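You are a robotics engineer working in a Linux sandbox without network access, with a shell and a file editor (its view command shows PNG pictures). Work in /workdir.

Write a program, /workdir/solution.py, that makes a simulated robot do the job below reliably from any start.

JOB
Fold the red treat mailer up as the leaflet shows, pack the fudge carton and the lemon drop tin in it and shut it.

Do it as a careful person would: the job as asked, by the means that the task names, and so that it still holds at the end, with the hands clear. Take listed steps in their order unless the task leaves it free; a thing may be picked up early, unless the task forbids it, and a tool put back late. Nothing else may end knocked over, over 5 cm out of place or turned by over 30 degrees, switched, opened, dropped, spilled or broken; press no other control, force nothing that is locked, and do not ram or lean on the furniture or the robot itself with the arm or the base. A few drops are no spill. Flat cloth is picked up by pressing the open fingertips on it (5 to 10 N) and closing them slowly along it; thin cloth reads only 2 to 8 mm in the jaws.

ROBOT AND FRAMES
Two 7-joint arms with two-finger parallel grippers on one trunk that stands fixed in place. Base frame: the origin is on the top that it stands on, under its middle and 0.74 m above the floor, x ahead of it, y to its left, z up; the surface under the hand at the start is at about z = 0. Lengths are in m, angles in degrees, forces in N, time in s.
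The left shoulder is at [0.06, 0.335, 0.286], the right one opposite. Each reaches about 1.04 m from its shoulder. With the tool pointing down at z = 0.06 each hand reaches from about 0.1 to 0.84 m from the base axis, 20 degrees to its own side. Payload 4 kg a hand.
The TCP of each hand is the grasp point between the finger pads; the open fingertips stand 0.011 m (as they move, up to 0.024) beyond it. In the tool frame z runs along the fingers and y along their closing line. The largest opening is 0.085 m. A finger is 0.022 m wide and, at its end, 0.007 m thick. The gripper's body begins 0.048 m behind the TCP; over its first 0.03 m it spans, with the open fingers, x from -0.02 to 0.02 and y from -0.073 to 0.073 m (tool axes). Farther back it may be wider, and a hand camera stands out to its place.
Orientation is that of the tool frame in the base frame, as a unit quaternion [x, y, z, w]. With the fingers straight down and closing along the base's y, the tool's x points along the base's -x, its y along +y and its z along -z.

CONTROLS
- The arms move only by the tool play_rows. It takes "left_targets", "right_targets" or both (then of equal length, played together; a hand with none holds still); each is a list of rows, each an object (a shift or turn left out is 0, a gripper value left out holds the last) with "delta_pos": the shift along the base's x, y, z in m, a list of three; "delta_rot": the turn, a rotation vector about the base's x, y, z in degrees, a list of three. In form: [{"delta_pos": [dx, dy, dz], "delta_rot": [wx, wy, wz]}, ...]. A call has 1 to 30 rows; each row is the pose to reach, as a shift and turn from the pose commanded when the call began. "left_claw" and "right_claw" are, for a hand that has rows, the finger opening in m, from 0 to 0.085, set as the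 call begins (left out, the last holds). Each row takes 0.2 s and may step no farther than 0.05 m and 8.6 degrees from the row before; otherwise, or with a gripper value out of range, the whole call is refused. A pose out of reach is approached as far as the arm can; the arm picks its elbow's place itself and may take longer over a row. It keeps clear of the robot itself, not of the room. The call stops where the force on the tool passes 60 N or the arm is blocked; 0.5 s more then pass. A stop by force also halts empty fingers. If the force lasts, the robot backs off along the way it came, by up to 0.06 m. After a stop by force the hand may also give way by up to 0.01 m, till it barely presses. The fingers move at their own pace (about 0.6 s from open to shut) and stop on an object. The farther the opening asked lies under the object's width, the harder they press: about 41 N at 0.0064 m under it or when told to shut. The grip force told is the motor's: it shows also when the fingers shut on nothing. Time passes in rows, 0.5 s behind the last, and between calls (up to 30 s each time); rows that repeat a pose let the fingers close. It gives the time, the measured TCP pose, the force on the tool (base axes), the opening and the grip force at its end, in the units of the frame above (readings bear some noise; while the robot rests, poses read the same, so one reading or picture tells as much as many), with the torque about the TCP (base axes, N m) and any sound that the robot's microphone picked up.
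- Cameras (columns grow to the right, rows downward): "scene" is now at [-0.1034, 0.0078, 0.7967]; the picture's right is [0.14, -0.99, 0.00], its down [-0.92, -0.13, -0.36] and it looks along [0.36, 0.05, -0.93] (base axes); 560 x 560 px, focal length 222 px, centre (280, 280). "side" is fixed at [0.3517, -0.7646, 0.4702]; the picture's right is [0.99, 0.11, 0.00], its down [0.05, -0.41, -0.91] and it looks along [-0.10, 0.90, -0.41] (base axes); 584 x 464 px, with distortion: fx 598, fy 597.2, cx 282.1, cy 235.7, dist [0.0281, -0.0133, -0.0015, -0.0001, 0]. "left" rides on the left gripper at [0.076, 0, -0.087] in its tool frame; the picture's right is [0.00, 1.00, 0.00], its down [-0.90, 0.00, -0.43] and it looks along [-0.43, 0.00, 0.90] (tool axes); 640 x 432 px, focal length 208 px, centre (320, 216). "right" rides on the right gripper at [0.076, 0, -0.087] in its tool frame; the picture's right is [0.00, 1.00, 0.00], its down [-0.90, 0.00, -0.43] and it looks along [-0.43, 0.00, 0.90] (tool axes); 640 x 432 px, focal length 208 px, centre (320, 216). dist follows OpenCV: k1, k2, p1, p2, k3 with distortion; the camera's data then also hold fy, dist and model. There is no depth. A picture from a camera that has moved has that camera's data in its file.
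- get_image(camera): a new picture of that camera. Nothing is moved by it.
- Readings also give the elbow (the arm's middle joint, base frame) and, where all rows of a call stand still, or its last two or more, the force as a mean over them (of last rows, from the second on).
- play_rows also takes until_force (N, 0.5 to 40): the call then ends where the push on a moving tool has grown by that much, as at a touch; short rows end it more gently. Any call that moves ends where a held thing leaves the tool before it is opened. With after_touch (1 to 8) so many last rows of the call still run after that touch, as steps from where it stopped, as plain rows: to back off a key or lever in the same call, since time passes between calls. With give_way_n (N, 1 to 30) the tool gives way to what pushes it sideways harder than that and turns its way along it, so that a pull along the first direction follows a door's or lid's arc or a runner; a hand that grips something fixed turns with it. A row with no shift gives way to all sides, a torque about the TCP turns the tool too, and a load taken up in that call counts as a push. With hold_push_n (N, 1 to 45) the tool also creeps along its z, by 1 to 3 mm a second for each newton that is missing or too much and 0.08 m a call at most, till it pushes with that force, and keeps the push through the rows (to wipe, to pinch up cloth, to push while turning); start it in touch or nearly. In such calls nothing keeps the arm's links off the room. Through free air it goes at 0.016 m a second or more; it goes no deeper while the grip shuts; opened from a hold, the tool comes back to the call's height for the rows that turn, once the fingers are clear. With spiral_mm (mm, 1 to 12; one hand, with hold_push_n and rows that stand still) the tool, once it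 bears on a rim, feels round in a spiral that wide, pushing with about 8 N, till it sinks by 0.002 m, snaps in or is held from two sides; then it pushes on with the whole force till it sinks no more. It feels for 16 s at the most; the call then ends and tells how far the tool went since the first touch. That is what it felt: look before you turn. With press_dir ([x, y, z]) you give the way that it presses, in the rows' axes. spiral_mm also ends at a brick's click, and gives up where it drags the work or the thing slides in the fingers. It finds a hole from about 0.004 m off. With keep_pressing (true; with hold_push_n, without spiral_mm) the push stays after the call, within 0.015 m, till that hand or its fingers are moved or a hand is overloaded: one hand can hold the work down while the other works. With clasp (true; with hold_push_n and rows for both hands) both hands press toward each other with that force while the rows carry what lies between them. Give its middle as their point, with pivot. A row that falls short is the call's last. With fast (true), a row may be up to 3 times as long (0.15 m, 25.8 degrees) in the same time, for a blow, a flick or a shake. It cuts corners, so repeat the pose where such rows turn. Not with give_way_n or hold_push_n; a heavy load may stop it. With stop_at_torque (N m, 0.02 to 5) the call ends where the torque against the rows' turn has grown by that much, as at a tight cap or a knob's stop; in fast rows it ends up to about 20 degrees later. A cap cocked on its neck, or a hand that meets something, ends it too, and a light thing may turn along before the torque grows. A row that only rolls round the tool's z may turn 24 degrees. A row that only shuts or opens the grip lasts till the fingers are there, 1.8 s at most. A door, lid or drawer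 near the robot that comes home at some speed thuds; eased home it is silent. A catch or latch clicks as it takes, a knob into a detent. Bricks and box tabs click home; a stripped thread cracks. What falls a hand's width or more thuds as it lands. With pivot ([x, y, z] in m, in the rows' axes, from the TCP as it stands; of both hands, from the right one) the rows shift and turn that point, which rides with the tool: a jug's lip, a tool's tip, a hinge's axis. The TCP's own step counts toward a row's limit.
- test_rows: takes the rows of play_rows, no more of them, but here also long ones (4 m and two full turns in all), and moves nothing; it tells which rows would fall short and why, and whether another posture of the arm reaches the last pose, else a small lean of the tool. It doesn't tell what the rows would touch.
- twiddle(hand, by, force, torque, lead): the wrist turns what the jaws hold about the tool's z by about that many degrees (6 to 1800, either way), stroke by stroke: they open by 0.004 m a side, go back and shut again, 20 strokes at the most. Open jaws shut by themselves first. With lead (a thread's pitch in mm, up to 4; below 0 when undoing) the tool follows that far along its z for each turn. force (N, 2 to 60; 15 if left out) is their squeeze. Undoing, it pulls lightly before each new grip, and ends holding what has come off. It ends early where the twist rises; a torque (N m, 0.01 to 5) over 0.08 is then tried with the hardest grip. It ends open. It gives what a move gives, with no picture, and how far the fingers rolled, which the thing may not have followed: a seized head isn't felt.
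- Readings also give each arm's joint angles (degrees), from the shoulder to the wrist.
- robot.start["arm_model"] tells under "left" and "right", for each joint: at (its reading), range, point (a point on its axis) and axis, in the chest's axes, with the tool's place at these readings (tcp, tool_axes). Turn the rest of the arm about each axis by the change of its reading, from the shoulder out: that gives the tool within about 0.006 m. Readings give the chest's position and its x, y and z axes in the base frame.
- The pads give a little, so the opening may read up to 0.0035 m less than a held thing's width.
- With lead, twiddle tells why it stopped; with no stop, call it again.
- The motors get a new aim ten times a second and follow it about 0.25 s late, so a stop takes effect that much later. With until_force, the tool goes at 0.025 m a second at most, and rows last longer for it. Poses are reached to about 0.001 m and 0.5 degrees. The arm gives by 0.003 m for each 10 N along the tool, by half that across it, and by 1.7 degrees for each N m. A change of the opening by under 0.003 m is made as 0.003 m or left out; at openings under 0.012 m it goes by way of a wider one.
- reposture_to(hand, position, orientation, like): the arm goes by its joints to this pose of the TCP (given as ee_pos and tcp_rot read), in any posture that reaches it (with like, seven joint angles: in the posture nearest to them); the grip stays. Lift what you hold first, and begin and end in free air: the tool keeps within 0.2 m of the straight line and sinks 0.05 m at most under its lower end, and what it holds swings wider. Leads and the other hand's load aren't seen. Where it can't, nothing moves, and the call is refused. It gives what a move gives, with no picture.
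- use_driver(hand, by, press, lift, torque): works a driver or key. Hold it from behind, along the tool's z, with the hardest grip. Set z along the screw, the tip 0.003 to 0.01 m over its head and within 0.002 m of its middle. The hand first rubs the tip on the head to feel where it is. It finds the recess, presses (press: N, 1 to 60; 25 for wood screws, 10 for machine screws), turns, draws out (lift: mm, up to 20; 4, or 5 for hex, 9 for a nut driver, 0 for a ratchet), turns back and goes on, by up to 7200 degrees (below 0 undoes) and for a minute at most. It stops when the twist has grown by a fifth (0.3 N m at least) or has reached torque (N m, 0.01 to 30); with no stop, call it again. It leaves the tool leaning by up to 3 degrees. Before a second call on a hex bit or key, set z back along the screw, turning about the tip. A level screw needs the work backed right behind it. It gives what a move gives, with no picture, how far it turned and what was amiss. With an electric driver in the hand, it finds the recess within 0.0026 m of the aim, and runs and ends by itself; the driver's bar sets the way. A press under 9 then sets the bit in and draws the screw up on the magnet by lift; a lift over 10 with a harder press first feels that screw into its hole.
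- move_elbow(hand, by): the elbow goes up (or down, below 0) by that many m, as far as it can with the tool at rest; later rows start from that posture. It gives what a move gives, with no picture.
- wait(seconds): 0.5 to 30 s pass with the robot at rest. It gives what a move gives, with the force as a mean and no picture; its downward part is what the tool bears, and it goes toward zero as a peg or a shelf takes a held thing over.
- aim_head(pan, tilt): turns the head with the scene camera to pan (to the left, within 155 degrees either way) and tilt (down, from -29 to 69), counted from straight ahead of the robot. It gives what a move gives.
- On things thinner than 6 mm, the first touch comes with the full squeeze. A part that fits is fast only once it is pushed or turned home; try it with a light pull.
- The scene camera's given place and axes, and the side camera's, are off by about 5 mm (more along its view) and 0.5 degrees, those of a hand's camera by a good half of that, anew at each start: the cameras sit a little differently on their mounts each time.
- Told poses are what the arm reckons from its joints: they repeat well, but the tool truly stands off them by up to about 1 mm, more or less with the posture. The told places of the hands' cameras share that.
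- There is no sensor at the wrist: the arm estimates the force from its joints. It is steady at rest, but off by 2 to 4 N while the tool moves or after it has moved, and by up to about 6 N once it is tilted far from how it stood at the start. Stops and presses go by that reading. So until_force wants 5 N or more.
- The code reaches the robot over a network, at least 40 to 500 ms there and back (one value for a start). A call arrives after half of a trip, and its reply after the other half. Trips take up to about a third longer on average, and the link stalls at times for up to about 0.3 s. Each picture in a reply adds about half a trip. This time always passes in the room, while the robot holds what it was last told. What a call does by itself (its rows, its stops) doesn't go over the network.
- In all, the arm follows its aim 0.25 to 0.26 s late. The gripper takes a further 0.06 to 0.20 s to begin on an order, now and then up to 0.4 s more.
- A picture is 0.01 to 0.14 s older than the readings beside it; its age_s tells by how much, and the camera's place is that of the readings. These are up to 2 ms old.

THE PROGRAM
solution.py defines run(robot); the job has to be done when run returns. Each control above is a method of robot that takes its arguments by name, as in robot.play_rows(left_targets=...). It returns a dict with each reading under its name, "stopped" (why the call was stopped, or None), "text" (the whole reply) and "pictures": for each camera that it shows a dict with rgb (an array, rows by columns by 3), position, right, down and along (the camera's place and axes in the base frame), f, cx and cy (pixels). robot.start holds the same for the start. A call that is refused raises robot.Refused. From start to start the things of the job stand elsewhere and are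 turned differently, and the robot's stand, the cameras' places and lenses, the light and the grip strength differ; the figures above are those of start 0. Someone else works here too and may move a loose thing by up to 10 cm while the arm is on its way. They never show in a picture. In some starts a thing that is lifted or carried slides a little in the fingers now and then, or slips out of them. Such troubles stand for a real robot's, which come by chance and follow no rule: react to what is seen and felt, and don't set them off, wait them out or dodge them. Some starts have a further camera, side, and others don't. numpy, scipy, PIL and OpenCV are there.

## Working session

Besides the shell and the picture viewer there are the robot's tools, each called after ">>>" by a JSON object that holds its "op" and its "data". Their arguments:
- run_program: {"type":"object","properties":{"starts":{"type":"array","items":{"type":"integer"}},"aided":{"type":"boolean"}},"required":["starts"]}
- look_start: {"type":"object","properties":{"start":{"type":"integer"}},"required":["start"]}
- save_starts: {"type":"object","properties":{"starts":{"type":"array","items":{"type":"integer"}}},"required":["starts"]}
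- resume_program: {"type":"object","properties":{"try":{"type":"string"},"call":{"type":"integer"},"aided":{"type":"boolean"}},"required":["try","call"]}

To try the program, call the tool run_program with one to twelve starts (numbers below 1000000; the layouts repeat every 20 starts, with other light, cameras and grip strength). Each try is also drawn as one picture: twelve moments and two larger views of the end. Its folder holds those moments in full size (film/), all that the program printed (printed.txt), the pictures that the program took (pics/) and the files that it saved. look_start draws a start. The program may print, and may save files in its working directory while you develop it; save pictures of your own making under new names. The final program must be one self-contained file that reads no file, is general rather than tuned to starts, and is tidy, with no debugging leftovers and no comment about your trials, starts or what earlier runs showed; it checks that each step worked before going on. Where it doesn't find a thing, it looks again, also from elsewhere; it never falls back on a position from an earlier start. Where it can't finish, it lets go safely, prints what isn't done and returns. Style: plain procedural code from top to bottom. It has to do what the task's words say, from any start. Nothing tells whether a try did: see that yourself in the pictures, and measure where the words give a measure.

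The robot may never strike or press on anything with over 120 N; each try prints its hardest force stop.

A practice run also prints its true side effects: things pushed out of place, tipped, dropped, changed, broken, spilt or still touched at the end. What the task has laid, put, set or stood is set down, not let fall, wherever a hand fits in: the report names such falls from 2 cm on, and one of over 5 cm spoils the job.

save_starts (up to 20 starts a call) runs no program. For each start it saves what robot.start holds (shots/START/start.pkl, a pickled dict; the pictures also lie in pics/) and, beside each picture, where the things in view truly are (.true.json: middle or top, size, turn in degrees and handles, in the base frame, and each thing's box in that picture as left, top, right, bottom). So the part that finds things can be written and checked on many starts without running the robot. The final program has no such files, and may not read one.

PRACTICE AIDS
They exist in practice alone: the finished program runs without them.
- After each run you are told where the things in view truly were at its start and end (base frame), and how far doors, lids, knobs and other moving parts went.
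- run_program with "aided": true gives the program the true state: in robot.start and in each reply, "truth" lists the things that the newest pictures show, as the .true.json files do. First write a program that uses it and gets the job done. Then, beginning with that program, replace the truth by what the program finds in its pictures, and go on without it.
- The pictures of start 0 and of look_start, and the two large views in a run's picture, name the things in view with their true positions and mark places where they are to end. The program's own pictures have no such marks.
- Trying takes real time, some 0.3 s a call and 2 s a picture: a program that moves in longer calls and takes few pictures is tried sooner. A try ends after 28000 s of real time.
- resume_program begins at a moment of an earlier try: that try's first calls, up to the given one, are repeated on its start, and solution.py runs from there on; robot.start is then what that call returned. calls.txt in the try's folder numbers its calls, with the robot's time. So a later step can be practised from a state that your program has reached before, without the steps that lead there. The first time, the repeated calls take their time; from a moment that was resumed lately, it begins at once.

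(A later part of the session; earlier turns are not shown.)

```bash
cd /workdir && cat dev/p5_fold.py dev/p6_shut.py dev/dbg.py
```

```text
# ---------------------------------------------------------------- the front and back wall

def flap_pose(hand, hinge, out, corner, lean, turn):
    """Shut fingers behind a flap, their leading corner at (outward, up) from the flap's hinge."""
    nose = -11.0 if abs(wrap(turn - out)) < 90 else 11.0
    return at(hand, np.r_[hinge + corner[0] * unit(out), corner[1]], turn, lean * unit(out), nose=(nose, 0))


def hold_pose(hand, spot, turn, lean, jaws=85.0):
    """Spread fingertips on the flat card, the hand leaning toward its camera side."""
    return at(hand, (*spot, CARD), turn, lean * unit(turn), jaws=jaws, nose=(11 * np.sign(lean), 0))


def behind_flap(hand, hinge, out, length, angle, overlap, lean, turn):
    """Pose in which the fingers bear a flap at this angle, reaching 'overlap' past its free edge."""
    edge = length * unit(angle) + CARD / 2 * unit(angle - 90) + (0, CARD / 2)
    return flap_pose(hand, hinge, out, edge - overlap * unit(max(angle, 90 - lean)), lean, turn)


def peel(hand, hinge, out, length, turn):
    """Lift a flat flap by friction: a steady push on its cut edge while the fingertips rise along its arc."""
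    inward = np.r_[-unit(out + state["box"][2]), 0.0]

    def pose(outward, up, lean=0.0):
        return flap_pose(hand, hinge, out, (outward, up), lean, turn)

    def lift(push, level, lean):
        fly({hand: [raised(state["pose"][hand], 2), pose(length + 12, 26), pose(length + 10, 6)]}, 120.0)
        go(hand, [pose(length + 8, level)], 30.0)
        arc = [pose(length * unit(angle)[0] - 1, level + length * unit(angle)[1], lean * angle / 30)
               for angle in (0,) * 9 + (1, 3, 7, 12, 18, 24, 30)]
        play({hand: arc}, {}, hold_push_n=push, press_dir=inward.tolist())
        state["pose"][hand] = measured(hand)
        note("lift", err(hand), (measured(hand) - arc[-1])[:3] @ inward)
        return -force(hand) @ inward > push / 2

    for push in (14, 16, 18):
        if lift(push, -0.3, 0):
            break
    # The crease now keeps the flap ajar: take its edge again, higher up on the fingers.
    lift(9, 0.5, 22)


def raise_flap(name, hand, hinge, out, length, to, pause):
    """Bend a flap up to an angle and hold it there for the crease to set; gives the angle at which it then stays."""
    if state["folds"].get(name, 0) < 20:
        peel(hand, hinge, out, length, out)
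    else:
        fly({hand: [flap_pose(hand, hinge, out, (length + 12, 8), 20, out)]}, 120.0)
    way = [behind_flap(hand, hinge, out, length, angle, 11, 25, out) for angle in np.linspace(45, to, int(to / 10))]
    go(hand, way, 50.0, pause=pause)
    fly({hand: way[-2:3:-2] + [flap_pose(hand, hinge, out, (48, 66), 15, out)]}, 120.0)
    return measure_fold(name)


def fold_front_wall():
    hinge = np.array([50.0, -51.4])
    for attempt in range(4):
        fly({"left": over("left", raised(hold_pose("left", (25, 10), 90, 25), 20), 60),
             "right": over("right", flap_pose("right", hinge, -90, (70, 20), 0, -90), 110)},
            jaws={"left": 85, "right": 0})
        moved = locate()
        if moved > 40:
            place_blank()
        elif moved < 8:
            press("left", hold_pose("left", (25, 10), 90, 25), 34)
            if raise_flap("front", "right", hinge, -90, 58, 151, 12.0) >= 75:
                state["folds"].update({"front": 87, "front ear+": -13, "front ear-": -13})
                return
    raise GiveUp("the front wall does not stay up")


def raise_tuck():
    """Bend the tuck flap up, so that it can serve as a handle."""
    hinge = np.array([45.0, 209.1])
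    for attempt in range(3):
        fly({"left": [raised(state["pose"]["left"], 60), flap_pose("left", hinge, 90, (64, 70), 0, 90),
                      flap_pose("left", hinge, 90, (64, 20), 0, 90)]}, jaws={"left": 0})
        fly({"right": over("right", raised(hold_pose("right", (20, 165), -90, 30), 20), 110)}, jaws={"right": 85})
        locate()
        press("right", hold_pose("right", (20, 165), -90, 30), 34)
        if raise_flap("tuck", "left", hinge, 90, 52, 105, 0.4) >= 40:
            return
    raise GiveUp("the tuck flap does not come up")


def drawing_pose(angle):
    """The left hand on the tuck flap, with back wall and lid in line at this angle to the table."""
    crease = np.array([51.4, CARD / 2]) + np.interp(angle, [0, 30], [157.7, 157.0]) * unit(angle)
    tilt = np.interp(angle, [0, 45, 96], [90, 94, 103])
    y, z = crease + 18.5 * unit(tilt)
    return at("left", (-30, y, z), 0, (0, 90 - tilt))


def draw_back_wall():
    """By the tuck flap, draw lid and back wall upright and let them back: the crease then keeps them ajar."""
    hold = hold_pose("right", (36, 5), -90, 30)
    fly({"right": over("right", raised(hold, 20), 65)})
    press("right", hold, 30)
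    fly({"left": [at("left", (-30, 222, 66), 0, jaws=0), at("left", (-30, 222, 20), 0)]}, jaws={"left": 85})
    go("left", [at("left", (-30, 209.1, 20), 0)], 40.0, jaws=0, pause=0.8)
    note("gripped", opening("left"))
    if not holds_card("left"):
        raise GiveUp("the tuck flap is not in the fingers")
    go("left", [drawing_pose(angle) for angle in np.linspace(0, 96, 15)], 110.0, pause=2.0)
    go("left", [drawing_pose(angle) for angle in np.linspace(90, 46, 7)], 120.0)

    # Left to itself the blank would now tip over, so the right hand takes up its next hold first.
    hold = hold_pose("right", (192, 0), 0, 0, jaws=70)
    fly({"right": over("right", raised(hold, 12), 110)}, jaws={"right": 70})
    press("right", hold, 36)
    go("left", [drawing_pose(36)], 80.0)
    set_jaws("left", 85)
    fly({"left": [raised(state["pose"]["left"], 60), at("left", (65, 250, 200), 90, (0, 20))]})
    state["folds"].update(back=30, tuck=44)
    locate("back", "lid")


def fold_back_wall():
    """Push the wall on from behind, far past upright, so that it springs back to nearly upright."""
    raise_tuck()
    draw_back_wall()
    hinge = np.array([76.0, 51.4])
    for attempt in range(3):
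        fly({"left": [flap_pose("left", hinge, 90, (190, 90), 40, 90), flap_pose("left", hinge, 90, (125, 30), 54, 90)]},
            jaws={"left": 0})
        way = [behind_flap("left", hinge, 90, 58, angle, 11, np.interp(angle, [80, 137], [54, 35]), 90)
               for angle in np.linspace(45, 144, 12)]
        go("left", way, 70.0, pause=10.0)
        note("swung", err())
        fly({"left": way[-3:3:-2] + [flap_pose("left", hinge, 90, (95, 70), 45, 90)]}, 120.0)
        state["folds"].update(back=80, tuck=50)
        if measure_fold("back") >= 70:
            return
        locate("back", "lid")
    raise GiveUp("the back wall does not stay up")


# ---------------------------------------------------------------- holding and sliding the box

# Grips on the lid: the fingertips' way out from its middle and up from its crease, the hand's outward lean,
# and how far the jaws open.
CORNER = (72.0, 68.0, 36.0, 70.0)
TOP = (55.0, 80.0, 25.0, 85.0)


def outside(side, y, z, lean, x=175.0):
    """That end's hand beside its end of the box."""
    return at(hand_at(side), (x * side, y, z), 90 - 90 * side, (lean * side, 0))


def wall_grip(side, y=-51.4, z=30.0):
    return outside(side, y, z, 15, 55.0)


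def hold_front_wall(side):
    hand = hand_at(side)
    for attempt in range(3):
        fly({hand: over(hand, wall_grip(side, -57, 70), 125)}, jaws={hand: 45})
        go(hand, [wall_grip(side, -54)], 100.0)
        go(hand, [wall_grip(side)], 30.0, jaws=0, pause=0.6)
        note("wall gripped", opening(hand))
        if holds_card(hand):
            return
        let_front_wall_go(side)
        locate()
    raise GiveUp("the front wall does not come into the fingers")


def let_front_wall_go(side):
    set_jaws(hand_at(side), 30)
    fly({hand_at(side): [wall_grip(side, z=85), wall_grip(side, -60, 125)]})


def lid_grip(side, grip, wall, lid, back=0.0, down=0.0):
    """That end's hand on the lid, with back wall and lid standing at these angles to the table."""
    hand, (x, y, yaw), (out, up, lean, _) = hand_at(side), state["box"], grip
    tip = np.r_[side * (out + back * unit(lean)[1]),
                (51.4, CARD / 2 - down) + 58 * unit(wall) + (up + back * unit(lean)[0]) * unit(lid)]
    upright = at(hand, tip, 90 - 90 * side, (lean * side, 0))
    rot = Rotation.from_rotvec(np.r_[unit(yaw), 0.0] * (lid - 90), degrees=True) * orientation(upright)
    tip = np.r_[turned(tip[:2] + (0, max(wall - lid, 0) / 12), yaw) + (x, y), tip[2]]
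    return pose_from(tip - rot.apply([0, 0, tip_length(CARD)]), rot, upright[3])


def hold_lid(side, grip=CORNER):
    hand = hand_at(side)
    for attempt in range(3):
        wall = state["folds"]["back"]
        lid = wall + state["folds"].get("lid", 0)
        fly({hand: [outside(side, 10, 180, 30, 165), lid_grip(side, grip, wall, lid, 75)]}, jaws={hand: grip[3]})
        go(hand, [lid_grip(side, grip, wall, lid)], 100.0)
        set_jaws(hand, 0, 0.6)
        state["lid grip"][side] = grip, wall, lid, 0.0, 0.0
        note("lid gripped", opening(hand), err(hand))
        if holds_card(hand) and opening(hand) < 5:
            return
        let_lid_go(side)
        locate("back", "lid")
    raise GiveUp("the lid does not come into the fingers")


def move_lid(side, wall, lid, down=0.0):
    """Bring back wall and held lid to these angles; going down with them presses the box onto the table."""
    hand, before = hand_at(side), state["lid grip"][side]
    state["lid grip"][side] = after = before[0], wall, lid, 0.0, down
    go(hand, [state["pose"][hand] + lid_grip(side, *after) - lid_grip(side, *before)], 45.0)
    state["folds"].update(back=wall, lid=lid - wall)
    note("lid moved", err(hand))


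def let_lid_go(side):
    hand, (grip, wall, lid, _, down) = hand_at(side), state["lid grip"][side]
    set_jaws(hand, 40 if grip == CORNER else 85)
    away = [outside(side, 10, 180, 25, 180)] if grip == CORNER else []
    fly({hand: [lid_grip(side, grip, wall, lid, 75)] + away})


def slide_box(side, *goals):
    """That end's hand slides the box along to another pose by what it holds of it."""
    hand, way = hand_at(side), []
    grip, knots = state["pose"][hand], [state["box"], *(goal + state["shift"] for goal in goals)]
    for start, goal in zip(knots, knots[1:]):
        for box in np.linspace(start, goal, int(abs(goal[2] - start[2]) / 8) + 2)[1:]:
            spin = box[2] - knots[0][2]
            way.append(np.r_[box[:2] + turned(grip[:2] - knots[0][:2], spin), grip[2], grip[3] + spin,
                             turned(grip[4:], spin)])
    go(hand, way, 120.0)
    state["box"] = knots[-1]
    locate()


def turn_box():
    """Bring the box round, its lid toward the robot, so that each arm faces one end of it."""
    fly({"right": [raised(state["pose"]["right"], 200)], "left": [raised(state["pose"]["left"], 90)]})
    set_elbow("right", 250, np.array([300.0, -300.0 + state["shift"][1], 260.0, -45.0, 0.0, 0.0]))
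    fly({"left": over("left", wall_grip(1, -60, 250), 265)})
    set_elbow("left", 130)
    locate("back", "lid")
    hold_front_wall(1)
    slide_box(1, np.array([310.0, -20.0, 70.0]), SIDES_POSE + (0, 30, 0))
    set_elbow("right", 190)


# ---------------------------------------------------------------- the ears

def ear_pose(side, name, angle, clear=0.0):
    """Shut fingers on the outer face of an ear that is folded by this angle."""
    if name == "front":
        end, hinge, reach, z, lean = -1, 51.4, 36.0, 29.0, (14, 3)
    else:
        # Low down and far out at first, or the unheld back wall would give way instead of its ear.
        end, hinge, reach = 1, 55.0, np.interp(angle, [20, 100, 150], [44, 32, 30])
        z, lean = np.interp(angle, [20, 70], [14, 19]), (46, np.interp(angle, [30, 90], [0, -15]))
    normal = unit(angle - 90)
    x, y = (90.0, -hinge) + reach * unit(angle) + (np.abs(normal) @ (11, 7) + CARD / 2 + clear) * normal
    return at(hand_at(side), (x * side, -y * end, z), 90 - 90 * side, (lean[0] * side, lean[1]))


def fold_ears(side):
    """Sweep each ear at that end round, well past square, so that it springs back to about square."""
    hand, mark, todo = hand_at(side), MARKS[side], ["back", "front"]
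    approaches = {"back": (outside(side, 82, 29, 38), ear_pose(side, "back", 0, 18)),
                  "front": (outside(side, -86, 25, 14), ear_pose(side, "front", 0, 26))}
    fly({hand: over(hand, outside(side, -20, 70, 25), 110)}, jaws={hand: 0})
    for attempt in range(3):
        for name in todo:
            fly({hand: approaches[name]})
            go(hand, [ear_pose(side, name, angle) for angle in np.linspace(0, 160, 14)], 70.0, pause=3.0)
            note("ear", err(hand))
            fly({hand: [ear_pose(side, name, 130), ear_pose(side, name, 105), ear_pose(side, name, 80, 8),
                        outside(side, 0, 25, 20)]}, 150.0)
            state["folds"][name + " ear" + mark] = 85
        fly({hand: [outside(side, -10, 110, 15)]})
        views = look("scene", *HANDS)
        todo = [name for name in todo if measure_fold(name + " ear" + mark, views, (-10, 5, 85)) < 85]
        if not todo:
            return
        locate()
    raise GiveUp("an ear does not stay folded in")


def fold_all_ears():
    fold_ears(-1)
    hold_front_wall(-1)
    let_front_wall_go(1)
    set_elbow("left", 140, outside(1, -60, 170, 15, 170))
    slide_box(-1, SIDES_POSE + (0, -30, 0))
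    fold_ears(1)


# ---------------------------------------------------------------- the side walls

def side_pose(side, x, z, lean, aside, jaws=0.0, y=-4.0):
    """Fingers astride a side wall, the gripping face of the outer fingertip at x, z; 'aside' clears the lid."""
    return at(hand_at(side), (x * side, y, z), -90, (lean * side, -aside), jaws=jaws, nose=(0, -side * jaws / 2))


def tilted(pose, side, angle):
    """A holding pose after the box has been tipped up about the bottom edge of that end."""
    yaw = state["box"][2]
    edge = np.r_[state["box"][:2] + 94.0 * side * unit(yaw), 0.0]
    swing = Rotation.from_rotvec(np.r_[unit(yaw + 90), 0.0] * angle * side, degrees=True)
    return pose_from(edge + swing.apply(pose[:3] - edge), swing * orientation(pose), pose[3])


def curl_side(side):
    """Tip the box to get the fingers under that side's flap, carry the flap up and bend it in over the ears."""
    hand, holder, mark = hand_at(side), hand_at(-side), MARKS[side]

    def way(*knots):
        return [side_pose(side, *knot) for knot in knots]
    for attempt in range(3):
        move_lid(-side, 77, 84, 3)
        grip = state["pose"][holder]
        fly({hand: over(hand, side_pose(side, 236, 13, 27, 0), 50)}, jaws={hand: 0})
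        go(holder, [tilted(grip, -side, angle) for angle in (3, 6, 9)], 40.0)
        go(hand, way((208, 12, 33, 0)), 60.0)
        go(holder, [tilted(grip, -side, angle) for angle in (6, 3, 1.5, 0.5, 0)], 40.0)
        go(hand, way((197, 37, 33, 0), (184, 57, 32, 0), (160, 80, 32, 3), (125, 94, 32, 10), (90, 96, 28, 16),
                     (62, 89, 20, 20)), 80.0)
< truncated lines 324-343 >
...(jaws, [12, 50], [22, 4])
        go(hand, [side_pose(side, 95.5, 34, lean, aside, jaws)], 60.0, jaws=jaws)
    note("half", opening(hand), err(hand))

    # The tab has to ride over the floor, which takes a pinch low down.
    go(hand, [side_pose(side, 95.5, 28, 9, 20, 30), side_pose(side, 95.5, 20, 0, 22, 30)], 40.0)
    for jaws in (24, 18, 12):
        go(hand, [side_pose(side, 95.5, 20, 0, 22, jaws)], 60.0, jaws=jaws)
    for attempt in range(4):
        set_jaws(hand, 0)
        if opening(hand) < 10.5:
            break
        set_jaws(hand, opening(hand) + 5)
    go(hand, [side_pose(side, 94, 12, 0, 22, 9)], 20.0)
    thickness = opening(hand)
    note("down", thickness, err(hand), state["clicks"])
    go(hand, [side_pose(side, 94.5, 17, 0, 22, 9)], 30.0, jaws=20)
    fly({hand: [side_pose(side, 90, 76, 0, 22)]}, 100.0)
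    return thickness


def close_side(side):
    """Roll that side's wall and press it home from above, until its tab clicks into the floor."""
    hand, mark, clicks = hand_at(side), MARKS[side], state["clicks"]
    for attempt in range(3):
        if 8 < roll_side(side) < 10.5:
            set_jaws(hand, 0, 0.2)
            press(hand, side_pose(side, 89, 66, 0, 22), 28)
            note("pressed", err(hand), state["clicks"])
        fly({hand: [side_pose(side, 89, 80, 0, 22)]})
        state["folds"].update({"outer" + mark: 90, "top" + mark: 94, "inner" + mark: 86})
        if state["clicks"] > clicks:
            return
        fly({hand: [side_pose(side, 150, 118, 18, 10)]})
        locate()
    raise GiveUp("the tab of a side wall does not click home")


def hold_side(side):
    """Pinch a finished side wall."""
    hand = hand_at(side)
    fly({hand: [side_pose(side, 90, 80, 0, 22, y=-14), side_pose(side, 90, 30, 0, 22)]}, 120.0, jaws={hand: 28})
    set_jaws(hand, 0)
    if not holds_card(hand):
        raise GiveUp("the side wall does not come into the fingers")


def fold_sides():
    """The hands take turns: one holds the box while the other works on its own end."""
    locate("back", "lid")
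    hold_lid(1)
    move_lid(1, 77, 82)
    let_front_wall_go(-1)
    slide_box(1, SIDES_POSE + (0, 30, 0))
    curl_side(-1)
    hold_lid(-1)
    move_lid(1, 87, 92)
    let_lid_go(1)
    slide_box(-1, SIDES_POSE + (0, -30, 0))
    curl_side(1)
    close_side(1)
    hold_side(1)
    move_lid(-1, 89, 90)
    let_lid_go(-1)
    slide_box(1, SIDES_POSE + (0, 30, 0))
    close_side(-1)
    set_jaws("left", 26, 0.2)
    fly({hand_at(end): [raised(state["pose"][hand_at(end)], 55), side_pose(end, 150, 130, 15, 15)] for end in (1, -1)})
    state["folds"].update(back=89.5, lid=0)
    locate("lid")

# ---------------------------------------------------------------- packing and shutting

LID_HINGE = np.array([51.4, 59.6])


def pack(side, name, x):
    hand = hand_at(side)

    def spot(x, z):
        return at(hand, (x, 1, z), 90 - 90 * side, (pitch * side, 0), jaws=WIDTHS[name])
    for attempt in range(6):
        pitch = pick(hand, name)
        way = [raised(state["pose"][hand], 30), spot(175 * side, 40), spot(160 * side, 108), spot(x, 108), spot(x, 30)]
        done = set_down(hand, way, spot(x, 11))
        fly({hand: [raised(state["pose"][hand], max(135 - state["pose"][hand][2], 0))]})
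        if done:
            break
    watch("packed " + name)


def wing_pose(side, angle, clear=0.0):
    """Shut fingers on the outer face of a lid wing that is folded by this angle."""
    lean = (np.interp(angle, [30, 110], [35, 50]) * side, np.interp(angle, [0, 110], [0, -22]))
    along, normal = np.r_[unit(-angle) * (side, 1), 0], np.r_[unit(90 - angle) * (side, 1), 0]
    facing = orientation([0, 0, 0, 90 - 90 * side, *lean]).inv().apply(normal)
    thick = max(np.abs(facing[:2]) @ (11, 7), np.abs(facing[:2]) @ (10, 12) + 6.5 * facing[2])
    spot = np.interp(angle, [40, 100, 150], [36, 27, 32]) * along + (thick + CARD / 2 + clear) * normal
    return at(hand_at(side), spot + (82.0 * side, 51.4, 103), 90 - 90 * side, lean)


def fold_wing(side):
    """Sweep the wing round, well past square, so that it springs back to square."""
    hand = hand_at(side)

    def outside(y):
        return at(hand, (165 * side, y, 106), 90 - 90 * side, (30 * side, 0))
    fly({hand: [outside(30), outside(78), wing_pose(side, 0, 16)]}, jaws={hand: 0})
    go(hand, [wing_pose(side, angle) for angle in np.linspace(0, 164, 14)], 70.0, pause=3.0)
    note("wing", err())
    fly({hand: [wing_pose(side, 130), wing_pose(side, 105), wing_pose(side, 80, 8), outside(20)]}, 150.0)
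    note("wing free")


def tuck_pose(hand, lid, fold, reach):
    """Shut fingers on the tuck flap, 'reach' from its crease; the lid stands at 90 and is shut at 180."""
    spot = LID_HINGE + 99.7 * unit(lid) + CARD / 2 * unit(lid + fold - 90) + reach * unit(lid + fold)
    return at(hand, (0, *spot), -90, (0, -np.interp(fold, [30, 100], [28, 42])), nose=(-11, 0))


def hinge_pose(side, lean, away=0.0):
    """Shut fingers against the back wall; as the hand rocks forward, its knuckle takes the lid down."""
    y = np.interp(lean, [0, 30], [52.5, 54.0]) + away + 21 * np.tan(np.radians(max(-lean, 0)))
    tip = np.array([y, 40.0]) - 6.5 * unit(90 - lean)
    return at(hand_at(side), (0, *tip), 90 - 90 * side, (0, lean), nose=(0, 11.8 * side))


def shut_lid(side):
    """That end's hand backs the box and lowers the lid while the other guides the tuck flap in."""
    back, front = hand_at(side), hand_at(-side)

    def before(y, z, lean=42):
        return at(front, (0, y, z), -90, (0, -lean), nose=(-11, 0))
    fly({back: [at(back, (50 * side, 150, 215), 90 - 90 * side, (10 * side, 25)), raised(hinge_pose(side, 38, 45), 50),
                hinge_pose(side, 38, 12)],
         front: [before(-130, 200, 20), before(-95, 80), before(-66, 44)]}, jaws={back: 0, front: 0})
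    play({back: [hinge_pose(side, 38, away) for away in (8, 4, 0)], front: [before(y, 44) for y in (-62, -58, -54)]}, {})
    note("backed", err())
    go(back, [hinge_pose(side, lean) for lean in (28, 18, 8, 0, -6, -13)], 50.0)
    note("lowered", err())
    way = [tuck_pose(front, 142, fold, 40) for fold in (10, 30, 50, 65, 80, 95, 108, 119)]
    fly({front: [before(-100, 60), before(-115, 150, 30), raised(way[0], 15)]})
    go(front, way, 50.0)
    note("guided", err())
    steps = (-17, 146, 119, 37), (-21, 150, 118, 33), (-25, 154, 116, 27), (-28, 157, 114, 23), (-28, 157, 114, 23)
    play({back: [hinge_pose(side, step[0]) for step in steps],
          front: [tuck_pose(front, *step[1:]) for step in steps]}, {})
    note("entered", err())
    fly({front: [before(-62, 80), before(-66, 112), before(-40, 114)]}, 120.0)
    note("front free")
    go(front, [before(-36, 98)], 40.0)
    way = in_rows(state["pose"][front], [before(-37, 88, 30), at(front, (0, -47, 72), -90)], 100.0, 10)
    play({front: way, back: [hinge_pose(side, lean) for lean in np.linspace(-26, 20, 10)]}, {})
    note("back free")
    press(front, at(front, (0, -47, 60.5), -90), 12)
    go(front, [state["pose"][front]], pause=6.0)
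    note("home", err())
    fly({front: [at(front, (0, -47, 110), -90), at(front, (0, -140, 190), -90)],
         back: [hinge_pose(side, 20, 20), at(back, (0, 150, 170), 90 - 90 * side, (0, 10))]})
    watch("shut")


def pack_all(side):
    """That end's hand packs the items while the other holds the lid back."""
    hand, holder = hand_at(side), hand_at(-side)
    let_side_go(-1)
    fly({hand_at(end): [side_pose(end, 150, 130, 15, 15)] for end in (1, -1)})
    locate("sides done")
    hold_lid(-side, 89.5, 90)
    fly({hand: [at(hand, (170 * side, -20, 100), 90 - 90 * side)]})
    slide_box(-side, SIDES_POSE + (0, 50 * side, 25 * side))
    bear_down(-side, 89.5, 64, by=1)
    watch("hung")
    pack(side, "carton", 27 * side)
    pack(side, "tin", -49 * side)
    fly({hand: [at(hand, (170 * side, -20, 100), 90 - 90 * side, (10 * side, 0))]})
    bear_down(-side, 89.5, 90, by=0)


def fold_wings(side):
    slide_box(-side, SIDES_POSE + (0, -20 * side, 0))
    bear_down(-side, 89.5, 90, by=4)
    watch("before wing")
    fold_wing(side)
    bear_down(-side, 89.5, 90, by=0)
    watch("wing 1")
    hold_lid(side, 89.5, 90, TOP)
    let_lid_go(-side, 89.5, 90)
    slide_box(side, SIDES_POSE + (0, 20 * side, 0))
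    bear_down(side, 89.5, 90, TOP, 4)
    fold_wing(-side)
    bear_down(side, 89.5, 90, TOP, 0)
    watch("wing 2")


def turn_to_shut(side):
    fly({hand_at(-side): [at(hand_at(-side), (-160 * side, 0, 235), 90 + 90 * side)]})
    slide_box(side, np.array([395.0, 15 * side, 90 - 90 * side]))
    let_lid_go(side, 89.5, 97, TOP)
    locate("turned")
# ---- development only
import json
SHORT = {"front wall": "fw", "back wall": "bw", "lid": "lid", "tuck flap": "tf"}
def short(truth):
    seen = {}
    for t in truth or []:
        n = t["name"].replace("red treat mailer ", "")
        seen[SHORT.get(n, "".join(w[0] for w in n.split()) if "now" in t and " " in n else n)] = t
    return seen
MOCK = lambda: "touch" in vars(state["robot"])
def true_now(cams=("side",)):
    seen = {}
    for c in cams: seen.update(short(state["robot"].get_image(camera=c).get("truth")))
    return seen
def say(s):
    if MOCK(): print(s)
    else:
        with open("notes.txt", "a") as f: f.write(s + "\n")
def describe(T):
    s = ""; m = T.get("red treat mailer")
    if m and "box" in state:
        d = turned(1000 * np.array(m["centre"][:2]) - state["box"][:2], -state["box"][2])
        s += " | off %.1f %.1f %.1f tilt %d" % (*d, wrap(m["yaw"] - state["box"][2]), m["tilt"])
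        for n in ("fudge carton", "lemon drop tin"):
            if n in T:
                d = turned(1000 * (np.array(T[n]["centre"][:2]) - m["centre"][:2]), -m["yaw"])
                if np.abs(d).max() < 110: s += " %s(%.0f %.0f z%.0f a%.0f)" % (n[0], *d, 1000 * T[n]["centre"][2], wrap(2 * (T[n]["yaw"] - m["yaw"])) / 2)
    return s + " " + " ".join("%s=%.0f" % (n, t["now"]) for n, t in sorted(T.items()) if abs(t.get("now", 0)) > 1.5 and re.search(ONLY[0], n))
def note(what, *vals, T=None):
    r = state["reading"]
    s = " ".join(str(np.round(v, 1)) if not isinstance(v, (str, bool, np.bool_)) else str(v) for v in vals)
    if T is None and (MOCK() or what in LOOK): T = true_now(LOOK.get(what, ("side",)))
    if T: s += describe(T)
    if MOCK():
        s += " || " + " ".join("%s~%s:%.0f" % (a.replace("left_", "L").replace("right_", "R"), b, f) for (a, b), f in state["robot"].touch.items() if f > .5 and not ("pad" in a and b in ("floor", "table", "fw", "tf", "bw", "lid"))); state["robot"].touch.clear()
        if ELB[0]: s += " E " + " ".join("%s%d..%d q6>%d" % (h[0], *e) for h, e in state["robot"].elb.items() if e[0] < 999); state["robot"].elb = dict.fromkeys(HANDS, (999, -999, 999))
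    elif ELB[0]:
        s += " | e %d %d" % (100 * r["left_elbow"][1], 100 * r["right_elbow"][1])
    say("%4.0f #%d %s %s" % (r["time_s"], CALLS[0], what, s))
def watch(tag):
    TAG[0] = tag; T = true_now(("scene", "left", "right")); TAG[0] = ""
    note("@" + tag, T=T); return T
def locate(tag):
    m = watch(tag)["red treat mailer"]; old = state["box"]
    state["box"] = np.array([1000 * m["centre"][0], 1000 * m["centre"][1], old[2] + wrap(m["yaw"] - old[2])])
    return np.hypot(*(state["box"] - old)[:2])
def true_box(cams=("scene",)):
    m = true_now(cams)["red treat mailer"]
    state["box"] = np.array([1000 * m["centre"][0], 1000 * m["centre"][1], m["yaw"]])
def item_error(name, place):
    t = short(LAST[0]).get({"carton": "fudge carton", "tin": "lemon drop tin"}[name])
    return np.r_[place[:2] - 1000 * np.array(t["centre"][:2]), wrap(2 * (place[2] - t["yaw"])) / 2 * (name == "carton")] if t else "?"
def begin(robot):
    state.update(robot=robot if "touch" in vars(robot) else trace(robot), reading=robot.start, pose={}, clicks=0, shift=np.zeros(3), folds={}, mounts={c: np.zeros(6) for c in ("scene",) + HANDS}, arms=robot.start.get("arm_model") or ARMS)
    for h in HANDS: state["pose"][h] = measured(h)
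    if "touch" in vars(robot):
        for h in HANDS: state["pose"][h][3] = -180 if h == "left" else 180
        def true_item(name):
            t = true_now()[{"carton": "fudge carton", "tin": "lemon drop tin"}[name]]
            return np.array([1000 * t["centre"][0], 1000 * t["centre"][1], t["yaw"]])
        globals().update(find_item=true_item, item_below=lambda h, n, a: true_item(n))
LOOK = {}; ONLY = ['.']; ELB = [0]; TAG = [""]; LAST = [None]; CALLS = [0]
def err(*hands):
    return " ".join("%s d%s z%.1f F%s" % (h[0].upper(), np.round((measured(h) - state["pose"][h])[:3], 1), measured(h)[2], np.round(force(h)).astype(int)) for h in hands or HANDS)
def trace(robot):
    def wrapped(n):
        def call(**k):
            r = getattr(robot, n)(**k); CALLS[0] += 1
            if n == "get_image":
                LAST[0] = r.get("truth")
                with open("looks.jsonl", "a") as f: f.write(json.dumps(dict(tag=TAG[0], camera=k["camera"], truth=r.get("truth"), box=list(state.get("box", [])), folds=state["folds"], mounts={c: list(m) for c, m in state["mounts"].items()})) + "\n")
            elif r["stopped"] or "sound" in r["text"].lower(): say("     > #%d %s %s" % (CALLS[0], (r["stopped"] or "")[:80], " ".join(l[:70] for l in r["text"].split("\n") if "sound" in l.lower())))
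            return r
        return call
    class Proxy:
        def __getattr__(s, n): return wrapped(n) if n not in ("Refused", "start") else getattr(robot, n)
    return Proxy()
ARMS = {'left': {'at': [1.15, 17.63, -34.16, 82.27, 9.88, 83.07, 144.77], 'range': [[-175.0, 175.0], [-126.0, 126.0], [-175.0, 175.0], [2.0, 145.0], [-175.0, 175.0], [-117.0, 117.0], [-175.0, 175.0]], 'point': [[0.06, 0.33, -0.1283], [0.0601, 0.3354, 0.0], [0.1239, 0.3405, 0.2005], [0.1841, 0.334, 0.4021], [0.3496, 0.2094, 0.3782], [0.4354, 0.1486, 0.3654], [0.4354, 0.1484, 0.198]], 'axis': [[0.0, 0.0, -1.0], [0.02, 0.9998, 0.0], [0.3028, -0.0061, 0.9531], [0.5516, 0.8166, -0.17], [0.8109, -0.5727, -0.1202], [0.577, 0.8168, 0.0003], [0.0006, 0.0, -1.0]], 'slides': [False, False, False, False, False, False, False], 'tcp': [0.4355, 0.1484, 0.0559], 'tool_axes': [[-1.0, 0.0001, -0.0006], [0.0001, 1.0, 0.0], [0.0006, 0.0, -1.0]]}, 'right': {'at': [-17.6, 15.78, -50.48, 88.52, 12.21, 81.33, 146.36], 'range': [[-175.0, 175.0], [-126.0, 126.0], [-175.0, 175.0], [2.0, 145.0], [-175.0, 175.0], [-117.0, 117.0], [-175.0, 175.0]], 'point': [[0.06, -0.33, -0.1283], [0.0584, -0.3351, 0.0], [0.111, -0.3585, 0.2025], [0.1622, -0.3705, 0.4063], [0.3306, -0.251, 0.3767], [0.4177, -0.1928, 0.3611], [0.4179, -0.1923, 0.1936]], 'axis': [[0.0, 0.0, 1.0], [0.3023, 0.9532, 0.0], [-0.2592, 0.0822, -0.9623], [-0.5152, 0.831, 0.2098], [-0.8233, -0.5479, 0.1481], [-0.5539, 0.8326, 0.0007], [-0.0019, -0.0021, 1.0]], 'slides': [False, False, False, False, False, False, False], 'tcp': [0.4182, -0.192, 0.0516], 'tool_axes': [[-1.0, 0.0, -0.0019], [0.0, 1.0, 0.0021], [0.0019, 0.0021, -1.0]]}}
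```

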